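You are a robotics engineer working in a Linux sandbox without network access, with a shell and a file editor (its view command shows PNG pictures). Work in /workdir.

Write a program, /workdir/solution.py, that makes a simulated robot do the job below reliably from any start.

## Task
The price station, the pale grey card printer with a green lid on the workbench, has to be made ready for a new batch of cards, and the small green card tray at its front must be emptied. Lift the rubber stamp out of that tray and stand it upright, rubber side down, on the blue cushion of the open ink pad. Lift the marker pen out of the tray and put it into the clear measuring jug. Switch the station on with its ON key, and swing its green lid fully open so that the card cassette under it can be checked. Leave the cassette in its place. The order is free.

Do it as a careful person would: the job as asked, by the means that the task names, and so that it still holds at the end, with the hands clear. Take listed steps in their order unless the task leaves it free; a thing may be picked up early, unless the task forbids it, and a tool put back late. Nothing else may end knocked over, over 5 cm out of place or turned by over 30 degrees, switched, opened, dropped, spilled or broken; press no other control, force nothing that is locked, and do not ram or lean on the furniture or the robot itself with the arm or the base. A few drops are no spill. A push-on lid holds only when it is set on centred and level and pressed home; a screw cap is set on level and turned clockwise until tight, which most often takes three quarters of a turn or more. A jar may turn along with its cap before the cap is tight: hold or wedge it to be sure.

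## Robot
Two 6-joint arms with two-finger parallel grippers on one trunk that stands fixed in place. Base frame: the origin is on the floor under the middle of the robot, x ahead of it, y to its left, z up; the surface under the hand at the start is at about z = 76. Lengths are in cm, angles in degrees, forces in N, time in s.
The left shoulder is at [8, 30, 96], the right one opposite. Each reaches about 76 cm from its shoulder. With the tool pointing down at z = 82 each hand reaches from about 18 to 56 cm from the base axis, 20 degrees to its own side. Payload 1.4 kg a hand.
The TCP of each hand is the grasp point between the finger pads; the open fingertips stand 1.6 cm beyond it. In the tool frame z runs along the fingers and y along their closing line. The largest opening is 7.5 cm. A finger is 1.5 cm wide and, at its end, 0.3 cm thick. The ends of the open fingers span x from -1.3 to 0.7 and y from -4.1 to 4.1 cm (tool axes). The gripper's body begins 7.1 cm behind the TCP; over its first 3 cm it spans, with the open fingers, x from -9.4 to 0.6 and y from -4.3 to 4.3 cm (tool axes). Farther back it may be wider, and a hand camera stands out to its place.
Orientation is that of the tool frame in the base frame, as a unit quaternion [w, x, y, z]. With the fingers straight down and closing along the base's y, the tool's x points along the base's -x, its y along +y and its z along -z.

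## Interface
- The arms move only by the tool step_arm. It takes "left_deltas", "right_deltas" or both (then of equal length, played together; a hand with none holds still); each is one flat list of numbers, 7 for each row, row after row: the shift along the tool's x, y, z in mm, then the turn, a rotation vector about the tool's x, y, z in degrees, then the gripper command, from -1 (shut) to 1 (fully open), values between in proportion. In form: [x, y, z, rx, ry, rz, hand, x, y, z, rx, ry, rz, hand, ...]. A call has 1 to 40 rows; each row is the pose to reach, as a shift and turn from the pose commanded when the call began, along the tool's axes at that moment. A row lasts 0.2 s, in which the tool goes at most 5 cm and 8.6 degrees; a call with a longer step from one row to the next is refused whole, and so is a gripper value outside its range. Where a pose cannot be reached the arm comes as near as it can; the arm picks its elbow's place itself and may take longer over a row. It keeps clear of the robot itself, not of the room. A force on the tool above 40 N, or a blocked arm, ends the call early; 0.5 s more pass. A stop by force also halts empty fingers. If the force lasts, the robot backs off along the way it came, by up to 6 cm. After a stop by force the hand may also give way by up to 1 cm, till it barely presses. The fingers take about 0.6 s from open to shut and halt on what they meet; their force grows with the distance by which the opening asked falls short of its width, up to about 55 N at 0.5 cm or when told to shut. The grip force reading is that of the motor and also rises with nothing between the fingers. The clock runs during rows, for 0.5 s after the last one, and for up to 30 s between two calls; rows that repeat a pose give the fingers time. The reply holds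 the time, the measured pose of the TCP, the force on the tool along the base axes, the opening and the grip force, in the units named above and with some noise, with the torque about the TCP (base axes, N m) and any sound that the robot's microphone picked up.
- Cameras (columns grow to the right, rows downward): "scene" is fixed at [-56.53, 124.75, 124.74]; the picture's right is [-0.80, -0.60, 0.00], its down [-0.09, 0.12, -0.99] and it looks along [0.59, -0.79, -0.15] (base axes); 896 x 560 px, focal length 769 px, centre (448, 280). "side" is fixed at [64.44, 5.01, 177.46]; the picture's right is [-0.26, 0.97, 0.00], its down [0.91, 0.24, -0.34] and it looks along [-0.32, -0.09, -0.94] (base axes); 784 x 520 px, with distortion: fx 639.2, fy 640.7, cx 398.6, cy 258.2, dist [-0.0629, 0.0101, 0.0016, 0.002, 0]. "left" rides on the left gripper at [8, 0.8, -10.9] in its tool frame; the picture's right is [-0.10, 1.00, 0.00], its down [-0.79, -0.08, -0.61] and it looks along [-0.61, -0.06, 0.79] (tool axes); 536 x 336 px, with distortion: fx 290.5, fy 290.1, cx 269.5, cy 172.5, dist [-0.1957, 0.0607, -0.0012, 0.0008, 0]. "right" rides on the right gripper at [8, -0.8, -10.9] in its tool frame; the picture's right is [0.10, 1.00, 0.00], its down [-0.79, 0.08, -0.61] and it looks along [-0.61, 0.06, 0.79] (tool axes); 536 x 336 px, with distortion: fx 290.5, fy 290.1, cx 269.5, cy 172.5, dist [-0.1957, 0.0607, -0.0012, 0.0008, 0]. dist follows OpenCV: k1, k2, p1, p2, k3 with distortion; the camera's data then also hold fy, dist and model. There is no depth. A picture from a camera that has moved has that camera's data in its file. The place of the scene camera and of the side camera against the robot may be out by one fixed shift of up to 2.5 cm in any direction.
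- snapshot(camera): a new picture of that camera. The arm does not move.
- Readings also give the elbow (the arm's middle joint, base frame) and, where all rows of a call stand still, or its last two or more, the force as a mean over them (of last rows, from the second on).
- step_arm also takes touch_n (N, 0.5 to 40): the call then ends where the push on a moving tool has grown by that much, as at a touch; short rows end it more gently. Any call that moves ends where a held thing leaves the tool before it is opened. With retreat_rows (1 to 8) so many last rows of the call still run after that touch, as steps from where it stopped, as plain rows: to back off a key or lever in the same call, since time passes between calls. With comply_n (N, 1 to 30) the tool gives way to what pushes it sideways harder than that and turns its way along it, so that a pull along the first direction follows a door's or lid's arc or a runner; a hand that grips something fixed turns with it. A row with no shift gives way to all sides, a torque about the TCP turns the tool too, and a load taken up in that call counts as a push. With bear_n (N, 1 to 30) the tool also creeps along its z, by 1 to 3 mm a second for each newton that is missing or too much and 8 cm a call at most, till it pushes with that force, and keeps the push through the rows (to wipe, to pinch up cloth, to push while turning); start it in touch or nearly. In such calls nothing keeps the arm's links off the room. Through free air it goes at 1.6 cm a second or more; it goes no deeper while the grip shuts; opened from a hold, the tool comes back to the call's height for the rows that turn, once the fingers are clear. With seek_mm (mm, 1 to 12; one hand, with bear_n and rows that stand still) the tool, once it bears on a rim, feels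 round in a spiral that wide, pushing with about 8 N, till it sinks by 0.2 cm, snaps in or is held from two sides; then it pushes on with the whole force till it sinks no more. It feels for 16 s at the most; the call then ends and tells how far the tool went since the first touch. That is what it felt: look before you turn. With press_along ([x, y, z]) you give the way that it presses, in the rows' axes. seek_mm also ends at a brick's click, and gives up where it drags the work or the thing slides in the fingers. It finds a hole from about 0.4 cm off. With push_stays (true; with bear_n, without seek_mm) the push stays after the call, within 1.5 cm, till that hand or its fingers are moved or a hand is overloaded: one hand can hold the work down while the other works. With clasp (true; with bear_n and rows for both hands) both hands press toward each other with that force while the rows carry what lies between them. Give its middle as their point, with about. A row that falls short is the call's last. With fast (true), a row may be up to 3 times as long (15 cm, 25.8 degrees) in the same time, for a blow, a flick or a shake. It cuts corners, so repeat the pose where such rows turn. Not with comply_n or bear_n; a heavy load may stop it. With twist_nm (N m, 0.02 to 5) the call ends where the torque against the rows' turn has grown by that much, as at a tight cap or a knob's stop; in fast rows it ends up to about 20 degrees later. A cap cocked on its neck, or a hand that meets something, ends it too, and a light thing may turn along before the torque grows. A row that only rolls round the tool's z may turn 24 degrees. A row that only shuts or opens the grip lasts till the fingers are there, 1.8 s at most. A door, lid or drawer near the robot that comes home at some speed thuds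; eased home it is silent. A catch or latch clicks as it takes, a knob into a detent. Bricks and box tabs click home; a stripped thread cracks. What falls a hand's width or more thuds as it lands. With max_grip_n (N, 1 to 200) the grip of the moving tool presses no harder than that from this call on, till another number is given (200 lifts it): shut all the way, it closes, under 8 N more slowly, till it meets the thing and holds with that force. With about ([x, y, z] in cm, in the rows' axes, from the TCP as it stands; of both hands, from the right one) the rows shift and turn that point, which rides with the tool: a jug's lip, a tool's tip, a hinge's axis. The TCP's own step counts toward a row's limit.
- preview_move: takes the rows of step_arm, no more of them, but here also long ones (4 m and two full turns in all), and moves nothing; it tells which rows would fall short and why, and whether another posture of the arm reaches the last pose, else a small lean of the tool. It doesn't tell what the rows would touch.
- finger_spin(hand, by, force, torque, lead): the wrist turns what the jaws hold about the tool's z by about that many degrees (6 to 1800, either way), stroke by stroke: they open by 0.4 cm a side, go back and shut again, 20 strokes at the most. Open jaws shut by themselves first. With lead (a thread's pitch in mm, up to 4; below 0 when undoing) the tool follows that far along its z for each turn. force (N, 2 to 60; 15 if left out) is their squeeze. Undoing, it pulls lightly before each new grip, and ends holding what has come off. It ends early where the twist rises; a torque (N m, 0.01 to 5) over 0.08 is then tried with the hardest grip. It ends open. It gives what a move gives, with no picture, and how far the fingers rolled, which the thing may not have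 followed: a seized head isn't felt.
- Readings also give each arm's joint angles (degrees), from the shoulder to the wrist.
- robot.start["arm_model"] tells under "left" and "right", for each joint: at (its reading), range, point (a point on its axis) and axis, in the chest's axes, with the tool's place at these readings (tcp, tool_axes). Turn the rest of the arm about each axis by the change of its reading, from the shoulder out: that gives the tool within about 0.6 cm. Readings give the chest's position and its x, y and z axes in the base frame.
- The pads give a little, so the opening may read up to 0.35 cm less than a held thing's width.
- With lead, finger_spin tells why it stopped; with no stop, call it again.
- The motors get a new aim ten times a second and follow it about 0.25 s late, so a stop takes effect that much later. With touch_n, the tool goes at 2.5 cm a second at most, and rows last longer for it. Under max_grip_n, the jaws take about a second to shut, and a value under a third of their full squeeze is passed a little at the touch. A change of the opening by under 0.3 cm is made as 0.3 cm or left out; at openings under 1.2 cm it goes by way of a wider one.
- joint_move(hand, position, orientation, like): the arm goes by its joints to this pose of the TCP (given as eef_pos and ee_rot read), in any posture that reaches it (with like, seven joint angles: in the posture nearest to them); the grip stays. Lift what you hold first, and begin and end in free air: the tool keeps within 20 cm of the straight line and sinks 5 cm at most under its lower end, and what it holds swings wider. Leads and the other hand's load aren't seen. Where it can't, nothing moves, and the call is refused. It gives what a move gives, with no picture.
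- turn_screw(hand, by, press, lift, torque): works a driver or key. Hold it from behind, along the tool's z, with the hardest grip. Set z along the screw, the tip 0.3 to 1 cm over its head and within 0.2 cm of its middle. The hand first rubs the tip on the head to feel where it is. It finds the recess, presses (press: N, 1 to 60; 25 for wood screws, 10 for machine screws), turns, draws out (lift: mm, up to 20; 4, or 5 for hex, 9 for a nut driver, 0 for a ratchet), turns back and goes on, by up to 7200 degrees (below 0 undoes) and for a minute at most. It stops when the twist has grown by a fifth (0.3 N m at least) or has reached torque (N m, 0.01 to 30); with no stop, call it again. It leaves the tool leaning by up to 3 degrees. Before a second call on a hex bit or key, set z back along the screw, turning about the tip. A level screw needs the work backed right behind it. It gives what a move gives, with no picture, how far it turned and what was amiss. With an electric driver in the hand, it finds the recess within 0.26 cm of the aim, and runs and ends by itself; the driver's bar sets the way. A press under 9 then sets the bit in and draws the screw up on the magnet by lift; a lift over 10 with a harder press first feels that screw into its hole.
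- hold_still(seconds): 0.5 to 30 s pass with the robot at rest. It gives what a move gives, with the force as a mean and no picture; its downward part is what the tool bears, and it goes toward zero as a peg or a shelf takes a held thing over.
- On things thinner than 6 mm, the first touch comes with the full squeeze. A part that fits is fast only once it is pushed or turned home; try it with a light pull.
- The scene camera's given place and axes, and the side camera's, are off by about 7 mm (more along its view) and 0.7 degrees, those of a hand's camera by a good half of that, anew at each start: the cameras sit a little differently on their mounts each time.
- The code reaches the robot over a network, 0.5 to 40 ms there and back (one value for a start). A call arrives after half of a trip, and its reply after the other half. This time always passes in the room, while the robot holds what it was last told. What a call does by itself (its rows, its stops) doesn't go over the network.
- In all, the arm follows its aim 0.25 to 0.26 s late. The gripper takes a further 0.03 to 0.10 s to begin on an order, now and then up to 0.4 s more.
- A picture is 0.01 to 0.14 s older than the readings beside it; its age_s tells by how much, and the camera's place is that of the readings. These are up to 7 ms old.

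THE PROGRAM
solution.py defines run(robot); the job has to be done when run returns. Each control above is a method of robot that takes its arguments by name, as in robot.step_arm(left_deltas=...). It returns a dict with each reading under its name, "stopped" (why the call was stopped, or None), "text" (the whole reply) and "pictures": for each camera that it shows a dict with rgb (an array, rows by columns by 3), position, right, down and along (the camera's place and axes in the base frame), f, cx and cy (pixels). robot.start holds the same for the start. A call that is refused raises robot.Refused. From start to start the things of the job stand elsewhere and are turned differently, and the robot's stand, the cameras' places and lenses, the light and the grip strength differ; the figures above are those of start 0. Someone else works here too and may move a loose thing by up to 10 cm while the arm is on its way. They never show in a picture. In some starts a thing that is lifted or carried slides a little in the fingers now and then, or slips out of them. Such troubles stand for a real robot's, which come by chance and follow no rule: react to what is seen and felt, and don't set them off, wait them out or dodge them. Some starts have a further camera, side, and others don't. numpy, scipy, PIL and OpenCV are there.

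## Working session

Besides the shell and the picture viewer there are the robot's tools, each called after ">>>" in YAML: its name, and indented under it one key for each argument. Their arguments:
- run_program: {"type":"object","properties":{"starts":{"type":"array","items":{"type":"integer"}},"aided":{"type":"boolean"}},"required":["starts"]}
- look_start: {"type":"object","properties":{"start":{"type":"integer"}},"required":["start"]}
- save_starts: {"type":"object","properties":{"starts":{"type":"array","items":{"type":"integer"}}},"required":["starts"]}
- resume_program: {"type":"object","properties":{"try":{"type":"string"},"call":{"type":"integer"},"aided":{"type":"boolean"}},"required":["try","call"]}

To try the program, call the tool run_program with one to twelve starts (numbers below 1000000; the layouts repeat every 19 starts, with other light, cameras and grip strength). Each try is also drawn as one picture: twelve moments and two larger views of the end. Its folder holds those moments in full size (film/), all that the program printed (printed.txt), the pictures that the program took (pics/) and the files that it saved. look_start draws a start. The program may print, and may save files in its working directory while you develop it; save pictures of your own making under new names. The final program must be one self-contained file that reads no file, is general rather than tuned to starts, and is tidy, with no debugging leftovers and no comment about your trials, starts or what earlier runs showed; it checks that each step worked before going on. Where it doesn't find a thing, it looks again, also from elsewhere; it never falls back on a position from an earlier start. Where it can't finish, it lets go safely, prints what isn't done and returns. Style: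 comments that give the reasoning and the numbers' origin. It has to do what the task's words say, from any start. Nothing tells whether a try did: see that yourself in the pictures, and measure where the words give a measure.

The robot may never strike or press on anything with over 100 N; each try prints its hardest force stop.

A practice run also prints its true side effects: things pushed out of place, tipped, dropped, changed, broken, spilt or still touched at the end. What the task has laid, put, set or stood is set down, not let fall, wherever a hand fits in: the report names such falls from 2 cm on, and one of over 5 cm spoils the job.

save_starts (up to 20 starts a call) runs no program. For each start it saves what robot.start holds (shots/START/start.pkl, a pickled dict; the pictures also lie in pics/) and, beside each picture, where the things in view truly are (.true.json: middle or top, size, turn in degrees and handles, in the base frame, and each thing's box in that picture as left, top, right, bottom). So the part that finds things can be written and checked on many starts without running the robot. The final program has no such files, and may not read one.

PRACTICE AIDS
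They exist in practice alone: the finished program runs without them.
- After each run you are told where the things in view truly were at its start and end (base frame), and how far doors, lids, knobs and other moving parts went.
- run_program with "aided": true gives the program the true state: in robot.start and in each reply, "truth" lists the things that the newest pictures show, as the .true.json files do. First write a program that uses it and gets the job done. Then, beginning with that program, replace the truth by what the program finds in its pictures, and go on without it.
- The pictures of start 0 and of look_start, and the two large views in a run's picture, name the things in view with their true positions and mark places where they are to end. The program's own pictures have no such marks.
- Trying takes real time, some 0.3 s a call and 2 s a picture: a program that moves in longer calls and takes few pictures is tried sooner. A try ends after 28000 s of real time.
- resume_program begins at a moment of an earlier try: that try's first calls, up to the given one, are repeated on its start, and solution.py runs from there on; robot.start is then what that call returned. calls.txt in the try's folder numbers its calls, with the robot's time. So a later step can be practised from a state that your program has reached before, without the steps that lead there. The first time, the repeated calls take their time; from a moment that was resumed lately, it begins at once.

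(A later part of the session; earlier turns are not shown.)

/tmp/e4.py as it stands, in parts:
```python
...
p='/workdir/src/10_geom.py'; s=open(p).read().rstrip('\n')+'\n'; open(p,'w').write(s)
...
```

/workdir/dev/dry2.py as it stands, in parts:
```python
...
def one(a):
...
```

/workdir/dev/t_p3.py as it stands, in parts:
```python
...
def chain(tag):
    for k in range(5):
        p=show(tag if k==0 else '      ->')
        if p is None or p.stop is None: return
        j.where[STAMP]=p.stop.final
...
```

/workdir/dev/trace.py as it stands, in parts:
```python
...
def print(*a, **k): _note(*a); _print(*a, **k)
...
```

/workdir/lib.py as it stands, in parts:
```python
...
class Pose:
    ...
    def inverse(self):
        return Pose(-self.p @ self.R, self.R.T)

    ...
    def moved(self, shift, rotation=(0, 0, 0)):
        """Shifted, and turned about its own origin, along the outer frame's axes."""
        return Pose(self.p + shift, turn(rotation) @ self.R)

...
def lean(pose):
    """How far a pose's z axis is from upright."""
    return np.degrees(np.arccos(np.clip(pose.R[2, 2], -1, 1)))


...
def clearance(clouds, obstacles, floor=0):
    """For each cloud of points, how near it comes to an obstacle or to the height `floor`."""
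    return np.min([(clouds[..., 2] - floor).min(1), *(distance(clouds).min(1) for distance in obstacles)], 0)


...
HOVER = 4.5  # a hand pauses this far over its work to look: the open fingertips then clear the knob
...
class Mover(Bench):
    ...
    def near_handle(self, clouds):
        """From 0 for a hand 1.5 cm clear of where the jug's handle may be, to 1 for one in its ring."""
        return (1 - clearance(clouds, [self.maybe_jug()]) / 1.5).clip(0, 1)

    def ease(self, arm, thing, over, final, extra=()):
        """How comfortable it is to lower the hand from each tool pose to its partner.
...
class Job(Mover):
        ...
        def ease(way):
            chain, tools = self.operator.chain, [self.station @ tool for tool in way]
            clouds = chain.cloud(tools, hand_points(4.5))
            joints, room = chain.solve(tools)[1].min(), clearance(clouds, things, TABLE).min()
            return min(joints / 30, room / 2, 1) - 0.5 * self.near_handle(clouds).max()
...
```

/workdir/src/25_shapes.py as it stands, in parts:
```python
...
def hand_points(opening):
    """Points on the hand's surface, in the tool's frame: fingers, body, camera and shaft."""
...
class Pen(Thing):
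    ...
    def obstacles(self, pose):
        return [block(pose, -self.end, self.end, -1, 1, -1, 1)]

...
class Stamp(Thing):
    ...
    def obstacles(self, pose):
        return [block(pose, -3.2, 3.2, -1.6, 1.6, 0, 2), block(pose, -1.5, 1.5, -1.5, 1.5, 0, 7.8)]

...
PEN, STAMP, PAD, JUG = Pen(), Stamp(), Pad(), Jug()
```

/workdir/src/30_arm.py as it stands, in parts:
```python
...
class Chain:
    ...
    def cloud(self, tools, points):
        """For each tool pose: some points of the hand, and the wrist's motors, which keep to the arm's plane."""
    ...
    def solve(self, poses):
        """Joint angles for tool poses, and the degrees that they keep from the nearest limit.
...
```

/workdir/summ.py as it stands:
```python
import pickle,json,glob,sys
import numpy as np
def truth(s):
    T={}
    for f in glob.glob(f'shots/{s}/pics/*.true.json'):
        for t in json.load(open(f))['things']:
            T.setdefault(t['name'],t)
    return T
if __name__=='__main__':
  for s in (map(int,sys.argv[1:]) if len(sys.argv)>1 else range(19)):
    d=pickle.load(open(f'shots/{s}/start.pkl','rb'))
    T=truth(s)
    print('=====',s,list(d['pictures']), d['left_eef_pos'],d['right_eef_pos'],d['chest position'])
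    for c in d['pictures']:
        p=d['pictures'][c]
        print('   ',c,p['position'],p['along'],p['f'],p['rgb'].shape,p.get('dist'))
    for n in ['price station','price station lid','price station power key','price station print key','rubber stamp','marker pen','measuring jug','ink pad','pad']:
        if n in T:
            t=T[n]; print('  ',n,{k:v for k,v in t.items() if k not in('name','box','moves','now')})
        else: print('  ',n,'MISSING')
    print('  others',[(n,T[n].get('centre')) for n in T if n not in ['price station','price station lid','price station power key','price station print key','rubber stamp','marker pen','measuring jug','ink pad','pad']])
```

```bash
cd /workdir/dev; cat > t_block.py <<'E'
from dry2 import *
_p=Job.plan
def plan(j,t,g):
    try: return _p(j,t,g)
    except Unfinished:
        pose=j.where[t]; S=j.station; print('  thing in station frame',S.inverse(pose.p),'yaw %.0f lean %.0f'%(pose.yaw,lean(pose)),'jug',S.inverse(j.where[JUG].p),'pad',S.inverse(j.where[PAD].p))
        for arm in j.arms:
            grips=[x for x,_ in t.grips(pose)]; low=[pose@x for x in grips]; high=[p.moved(HOVER*Z) for p in low]; pts=hand_points(t.opening)
            cl=arm.chain.cloud(low,pts); ch=arm.chain.cloud(high,pts); ob=j.obstacles(but=[t])
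            c=np.minimum(clearance(cl,ob),clearance(ch,ob)); q=np.minimum(arm.chain.solve(low)[1],arm.chain.solve(high)[1]); e=j.ease(arm,t,high,low)
            i=np.argsort(-np.minimum(c/1.5,q/12))[:14]; print('  ',arm.hand,'clear',c[i].round(1),'\n      joints',q[i].round(0),'\n      handle',j.near_handle(cl)[i].round(1),'\n      best ease %.2f'%e.max())
        raise
Job.plan=plan
for a in sys.argv[1:]: print(one(tuple(map(int,a.split('/'))))[:200])
E
OMP_NUM_THREADS=1 python3 t_block.py 9/5 4/1 5/2 17/2 6/4 9/4 15/4
```

```text
9/5 amp42,-12 ampl0.36>31,-12 ampl0.99 L12   |  10s
  thing in station frame [-15.39  31.48   3.4 ] yaw -88 lean 108 jug [-2.85 37.39  0.  ] pad [-24.3  41.2   1.4]
   left clear [0.4 0.3 0.2 0.2 0.2 0.1 0.1 0.1 0.1 0.1 0.1 0.1 0.  0. ] 
      joints [38. 43.  3.  6. 11. 35. 21. 31. 34. 33. 38. 38. 22.  2.] 
      handle [1. 1. 1. 1. 1. 1. 1. 1. 1. 1. 1. 1. 1. 1.] 
      best ease -0.22
   right clear [-0.1 -0.1  0.2 -0.  -0.1  0.4  0.2  0.3 -0.5 -0.4 -0.5 -0.   0.1  0.2] 
      joints [-12. -12. -14. -16. -16. -16. -17. -19. -20. -21. -22. -23. -23. -24.] 
      handle [1. 1. 1. 1. 1. 1. 1. 1. 1. 1. 1. 1. 1. 1.] 
      best ease -0.51
4/1 amp40,24  L3  UNDONE no hand can get at the rubber stamp and take it where it belongs |  6s
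  thing in station frame [ 7.58 38.98  0.85] yaw -111 lean 0 jug [-3.12 30.47  0.  ] pad [-29.1  30.1   1.4]
   left clear [-0.5 -0.5 -0.4 -0.3 -0.2  0.  -0.3  0.2  5.4  2.2 -0.4  0.2  6.6  8.3] 
      joints [-17. -17. -17. -18. -18. -18. -19. -19. -20. -20. -21. -21. -25. -25.] 
      handle [1. 1. 1. 1. 1. 1. 1. 1. 0. 1. 1. 1. 0. 0.] 
      best ease -0.66
   right clear [-0.5 -0.5 -0.4 -0.2 -0.3  0.   0.2 -0.3  2.2  5.4 -0.4  0.2  6.6  8.3] 
      joints [-20. -23. -26. -32. -33. -35. -36. -36. -39. -40. -41. -42. -48. -49.] 
      handle [1. 1. 1. 1. 1. 1. 1. 1. 1. 0. 1. 1. 0. 0.] 
      best ease -0.66
5/2 pen68,22  L2  UNDONE no hand can get at the marker pen and take it where it belongs |  5s
  thing in station frame [-14.12  12.06   0.85] yaw -2 lean 0 jug [-10.58  21.02   0.  ] pad [-28.1  19.9   1.4]
   left clear [ 0.5 -0.3 -0.5 -0.5 -0.5  1.   1.4 -0.5 -0.3 -0.5 -0.5 -2.1 -3.7 -4.2] 
      joints [ 44.  45.  55.  34.  23. -11. -11. -12. -12. -12. -13. -20. -15. -16.] 
      handle [1. 1. 1. 1. 1. 1. 1. 1. 1. 1. 1. 1. 1. 1.] 
      best ease -0.13
   right clear [ 0.5 -0.3 -0.5 -0.5 -0.5  1.   1.4 -0.5 -0.3 -0.5 -0.5 -0.5 -3.2 -3.2] 
      joints [ 60.  32.  42.  15. -10. -10. -10. -11. -11. -12. -14. -14. -17. -18.] 
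      handle [1. 1. 1. 1. 1. 1. 1. 1. 1. 1. 1. 1. 1. 1.] 
      best ease -0.13
17/2 pen41,5  L3  UNDONE no hand can get at the marker pen and take it where it belongs |  6s
  thing in station frame [ 2.95 30.42  0.85] yaw 143 lean 0 jug [-6.45 24.68  0.  ] pad [-21.2  10.9   1.4]
   left clear [-0.2 -0.5 -0.1 -0.5 -0.3  0.3 -0.1 -0.2  0.4  1.  -0.2 -0.   2.8  3.9] 
      joints [ 68.  42. -11. -13. -13. -13. -13. -13. -15. -15. -17. -17. -24. -25.] 
      handle [1.  1.  1.  1.  1.  1.  1.  1.  1.  1.  1.  1.  0.5 0.3] 
      best ease -0.51
   right clear [-0.3  0.3 -0.2 -0.1 -0.5 -0.2 -0.5 -0.1 -0.2  0.4  1.  -0.   2.8  3.9] 
      joints [-23. -23. -23. -24. -24. -24. -24. -25. -25. -25. -26. -26. -29. -30.] 
      handle [1.  1.  1.  1.  1.  1.  1.  1.  1.  1.  1.  1.  0.5 0.3] 
      best ease -0.51
6/4 pen58,13  L2  UNDONE no hand can get at the marker pen and take it where it belongs |  6s
  thing in station frame [ 1.59 19.72  0.85] yaw -9 lean 0 jug [-3.75 28.65  0.  ] pad [-25.3  42.    1.4]
   left clear [-0.5 -0.5 -0.5 -0.5 -0.5 -0.5 -0.3 -0.3  0.5 -0.5  0.6 -0.5  2.3  2.3] 
      joints [ 28.  65. -13. -13. -13. -13. -13. -14. -17. -18. -19. -20. -27. -28.] 
      handle [1. 1. 1. 1. 1. 1. 1. 1. 1. 1. 1. 1. 0. 0.] 
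      best ease -0.72
   right clear [-0.5 -0.5 -0.5 -0.5 -0.5 -0.5 -0.3 -0.3  0.5 -0.5  0.6 -0.5  2.3  2.3] 
      joints [ 30. -11. -11. -13. -14. -15. -16. -17. -19. -20. -21. -21. -28. -29.] 
      handle [1. 1. 1. 1. 1. 1. 1. 1. 1. 1. 1. 1. 0. 0.] 
      best ease -0.72
9/4 pen57,3  L2  UNDONE no hand can get at the marker pen and take it where it belongs |  6s
  thing in station frame [ 4.71 13.06  0.85] yaw 19 lean 0 jug [-2.24 26.26  0.  ] pad [-23.   27.    1.4]
   left clear [-2.  -2.1 -2.2 -2.3 -2.  -2.6 -0.8 -1.4 -1.3 -2.8 -3.  -3.3  1.2  1.5] 
      joints [-11. -17. -18. -11. -20.   9. -21. -21. -22. -15. -16. -14. -28. -29.] 
      handle [0.2 1.  1.  0.6 1.  1.  1.  1.  1.  1.  1.  1.  0.  0. ] 
      best ease -1.06
   right clear [-2.  -2.1 -2.2 -2.3 -2.6 -2.  -2.8 -0.8 -1.4 -3.  -1.3 -3.3  1.2  1.5] 
      joints [-14. -18. -18. -14.  46. -22. -15. -23. -23. -17. -24. -13. -31. -32.] 
      handle [0.2 1.  1.  0.6 1.  1.  1.  1.  1.  1.  1.  1.  0.  0. ] 
      best ease -1.06
15/4 pen60,1  L2  UNDONE no hand can get at the marker pen and take it where it belongs |  6s
```

```bash
cd /workdir/dev; OMP_NUM_THREADS=1 timeout 575 python3 dry.py 0,2 2>&1 | cut -c1-200
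```

```text
0/0 J53,15 P30,5 penl0.68>40,-3 penl0.72 ampr0.98 L26   |  15s
1/0 J53,32 P32,13 penr0.69>40,-3 penl0.72 ampr0.98 L25   |  14s
2/0 J49,26 P30,22 penl0.69>40,-9 penl0.72 ampr0.89 L25   |  15s
3/0 J41,23 P31,-4 penl0.63>40,-6 c0.33 penl0.72 ampr0.98 L25   | jug 1.1 l@-15,42,14#19 13s
4/0 J52,30 P31,34 penl0.69>40,-3 penl0.72 ampl0.95 L29   |  16s
5/0 J57,13 P31,13 penr0.68>49,-6 penl0.72 ampr0.98 L25   |  15s
6/0 J49,8 P34,-6 penr0.64>31,12 penl0.72 ampr0.98 L25   |  14s
7/0 J50,30 P33,23 penr0.69>40,-9 penl0.72 ampr0.95 L25   |  16s
8/0 J64,22 P32,20 penr0.69>46,-6 penl0.72 ampr0.95 L27   |  15s
9/0 J51,12 P30,25 penr0.68>43,-6 penl0.72 ampr0.59 L27   | body 1.0 takerubr@-7,-3,12#18 17s
10/0 J53,20 P37,20 penr0.69>40,-12 penl0.72 ampr0.91 L25   |  15s
11/0 J52,6 P29,6 penr0.68>40,-6 penl0.72 ampr0.98 L27   |  18s
12/0 J54,14 P30,-1 penr0.66>37,12 penl0.72 ampr0.98 L26   |  15s
13/0 J54,15 P38,40 penr0.68>49,-6 penl0.72 ampr0.95>43,-9 ampl0.99 L30   |  21s
14/0 J54,22 P29,31 penr0.69>40,-12 penl0.72 ampl0.35 L29   | body 0.7 gol@-6,-2,13#0 21s
15/0 J53,14 P32,15 penl0.68>40,-3 penl0.72 ampr0.98 L27   |  13s
16/0 J56,23 P35,23 penl0.69>40,-9 penl0.72 ampr0.89 L28   |  12s
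17/0 J45,14 P27,13 penr0.69>40,-3 penr0.72 ampr0.98 L25   |  12s
18/0 J52,5 P22,20 penr0.69>34,-12 penr0.72 ampr0.98 L27   |  15s
0/2 J56,18 P31,3 penl0.64>37,18 penl0.72 ampr0.98 L26   |  11s
1/2 J61,33 P34,16 penr0.69>40,-3 penl0.72 ampr0.98 L26   |  12s
2/2 J46,25 P32,19 penl0.69>40,-9 penl0.72 ampr0.89 L25   |  11s
3/2 J46,20 P33,-5 penl0.64>28,15 penl0.72 ampr0.98 L24   |  10s
4/2 J53,35 P24,31 penr0.69>40,-3 penl0.72 ampl0.52 L29   | body 0.9 takerubl@-7,-2,8#10 13s
5/2 J64,9 P31,7 penr0.62>49,-6 penl0.66 ampr0.98 L26   |  11s
6/2 J55,6 P31,0 penr0.69>40,-12 penr0.72 ampr0.98 L26   |  13s
7/2 J47,30 P30,15 penr0.69>40,-9 penl0.72 ampr0.98 L25   | jug 0.1 l@-15,42,14#4 handle 0.1 l@-15,42,14#0 11s
8/2 J65,29 P38,27 penr0.69>46,-6 penl0.72 ampl0.59 L27   | body 1.0 takerubl@-7,-2,12#0 10s
9/2 J48,13 P22,19 penr0.69>40,-12 penr0.72 ampr0.95 L26   |  12s
10/2 J57,23 P39,12 penr0.69>40,-12 penl0.72 ampr0.95 L25   |  10s
11/2 J51,4 P31,8 penr0.69>34,-12 penr0.72 ampr0.98 L26   |  13s
12/2 J55,11 P35,-7 penl0.65>37,15 penl0.72 ampr0.98 L26   |  11s
13/2 J57,19 P37,38 penr0.68>43,-12 penl0.72 ampr0.95>43,-9 ampl0.99 L31   |  17s
14/2 J48,21 P32,36 penr0.69>40,-12 penl0.72 ampr0.96>37,-15 ampl0.99 L31   |  18s
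15/2 J60,7 P38,15 penl0.68>40,-3 penl0.72 ampr0.95 L26   |  14s
16/2 J63,27 P36,25 penl0.69>40,-9 penl0.72 ampl0.89 L36   |  16s
17/2 J50,18 P30,10 penl0.69>40,0 penl0.72 ampr0.98 L26   |  14s
18/2 J60,7 P21,26 penr0.68>40,-6 penl0.72 ampr0.93>34,-18 ampl0.96 L34   |  25s
```

```bash
cd /workdir; cat build.sh; ./build.sh; wc -l solution.py; awk 'length>120' solution.py; diff solution.py solution_final_a.py | head -200
```

```text
#!/bin/bash
# usage: build.sh [dev-file...]  -> lib.py (final code) and solution.py (final code + dev files)
cd /workdir; cat src/*.py > lib.py; cat lib.py "$@" > solution.py; python3 -m py_compile solution.py
1520 solution.py
318c318
< WRIST = np.array([-4.4, 0, -16.63])  # where the last two joints' axes meet, likewise
---
> WRIST = np.array([-4.4, 0, -16.6])  # where the last two joints' axes meet, likewise
555d554
< SQUARE = np.array([0, 30, 90, 60, 90, 0])  # the posture with the arm straight ahead and the tool straight down
577,579d575
<         # The model is given for the posture at the start, and is restated here for the square one.
<         p, R, self.points, self.axes = (rows[0] for rows in self.forward(SQUARE[None]))
<         self.rest, self.tool = SQUARE, Pose(p, R)
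618d613
<         The first joint aims the arm's plane at the wrist, the next three bend in it, the last two turn the hand.
622,635c617,625
<         wrist = places + axes @ WRIST - self.points[0]
<         swing = bearing(wrist.T)
<         in_plane = Rotation.from_matrix(rot(Z, -swing[:, None, None]) @ axes @ self.tool.R.T)
<         pitch, side, roll = in_plane.as_euler("YXZ").T
<         # The links are taken as complex numbers in that plane, so that a bend is a product.
<         plinth, upper, fore, hand = np.diff([*self.points[:4], self.tool(WRIST)], axis=0) @ (1, 0, -1j)
<         span = norm(wrist[:, :2]) - 1j * wrist[:, 2] - plinth - hand * np.exp(1j * pitch)
<         cosine = (abs(span) ** 2 - abs(upper) ** 2 - abs(fore) ** 2) / (2 * abs(upper * fore))
<         elbow = np.arccos(cosine.clip(-1, 1)) - np.angle(fore / upper)
<         shoulder = np.angle(span / (upper + fore * np.exp(1j * elbow)))
<         turns = np.column_stack([swing, *np.degrees([shoulder, elbow, pitch - shoulder - elbow, side, roll])])
<         angles = SQUARE + turns * (self.axes * (Z, Y, Y, Y, X, Z)).sum(1)
<         angles = angles.clip(self.low + 2, self.high - 2)  # a soft joint's aim leads it by 2 degrees
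<         miss = norm(self.forward(angles)[0] - places)
---
>         angles = np.tile(self.rest, (len(poses), 1))
>         angles[:, 0] += self.axes[0, 2] * (bearing((places - self.points[0]).T) - bearing(self.tool.p - self.points[0]))
>         for _ in range(16):  # damped least squares; a radian counts as the hand's length, 20 cm
>             p, R, points, ways = self.forward(angles)
>             miss = np.hstack([places - p, 20 * np.radians(turn_of(axes @ R.transpose(0, 2, 1)))])
>             slopes = np.concatenate([np.cross(ways, p[:, None] - points), 20 * ways], 2)
>             step = np.degrees(np.linalg.solve(slopes @ slopes.transpose(0, 2, 1) + np.eye(6), slopes @ miss[..., None]))
>             step = step[..., 0] / np.maximum(1, abs(step).max(1) / 30)
>             angles = (angles + step).clip(self.low + 2, self.high - 2)  # a soft joint's aim leads it by 2 degrees
638c628
<         return angles, np.where(miss < 0.1, room.min(1), -10 - miss)
---
>         return angles, np.where(norm(miss) < 0.05, room.min(1), -10 - norm(miss))
783,785d772
< STRAY = 1.5  # how far the soft arm may end from its aim after a long move
< 
< 
933,936c920,921
<         choice = np.argmax(ease - norm(changes[:, :3] / (100, 200, 300)))
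<         if room[choice] > STRAY:  # or else the view is taken from where the hand is
<             with contextlib.suppress(Stuck):  # and one from nearly there may do as well
<                 self.travel(arm, tools[choice])
---
>         with contextlib.suppress(Stuck):  # a view from nearly there may do as well
>             self.travel(arm, tools[np.argmax(ease - norm(changes[:, :3] / (100, 200, 300)))])
1088d1072
<         But with more than 40 degrees of tilt, the line of sight, and the hand with it, would graze the bench.
1094c1078
<             stances.insert(0, (thing.distance, min(180 - lean(arm.pose), 40), swing))
---
>             stances.insert(0, (thing.distance, 180 - lean(arm.pose), swing))
```

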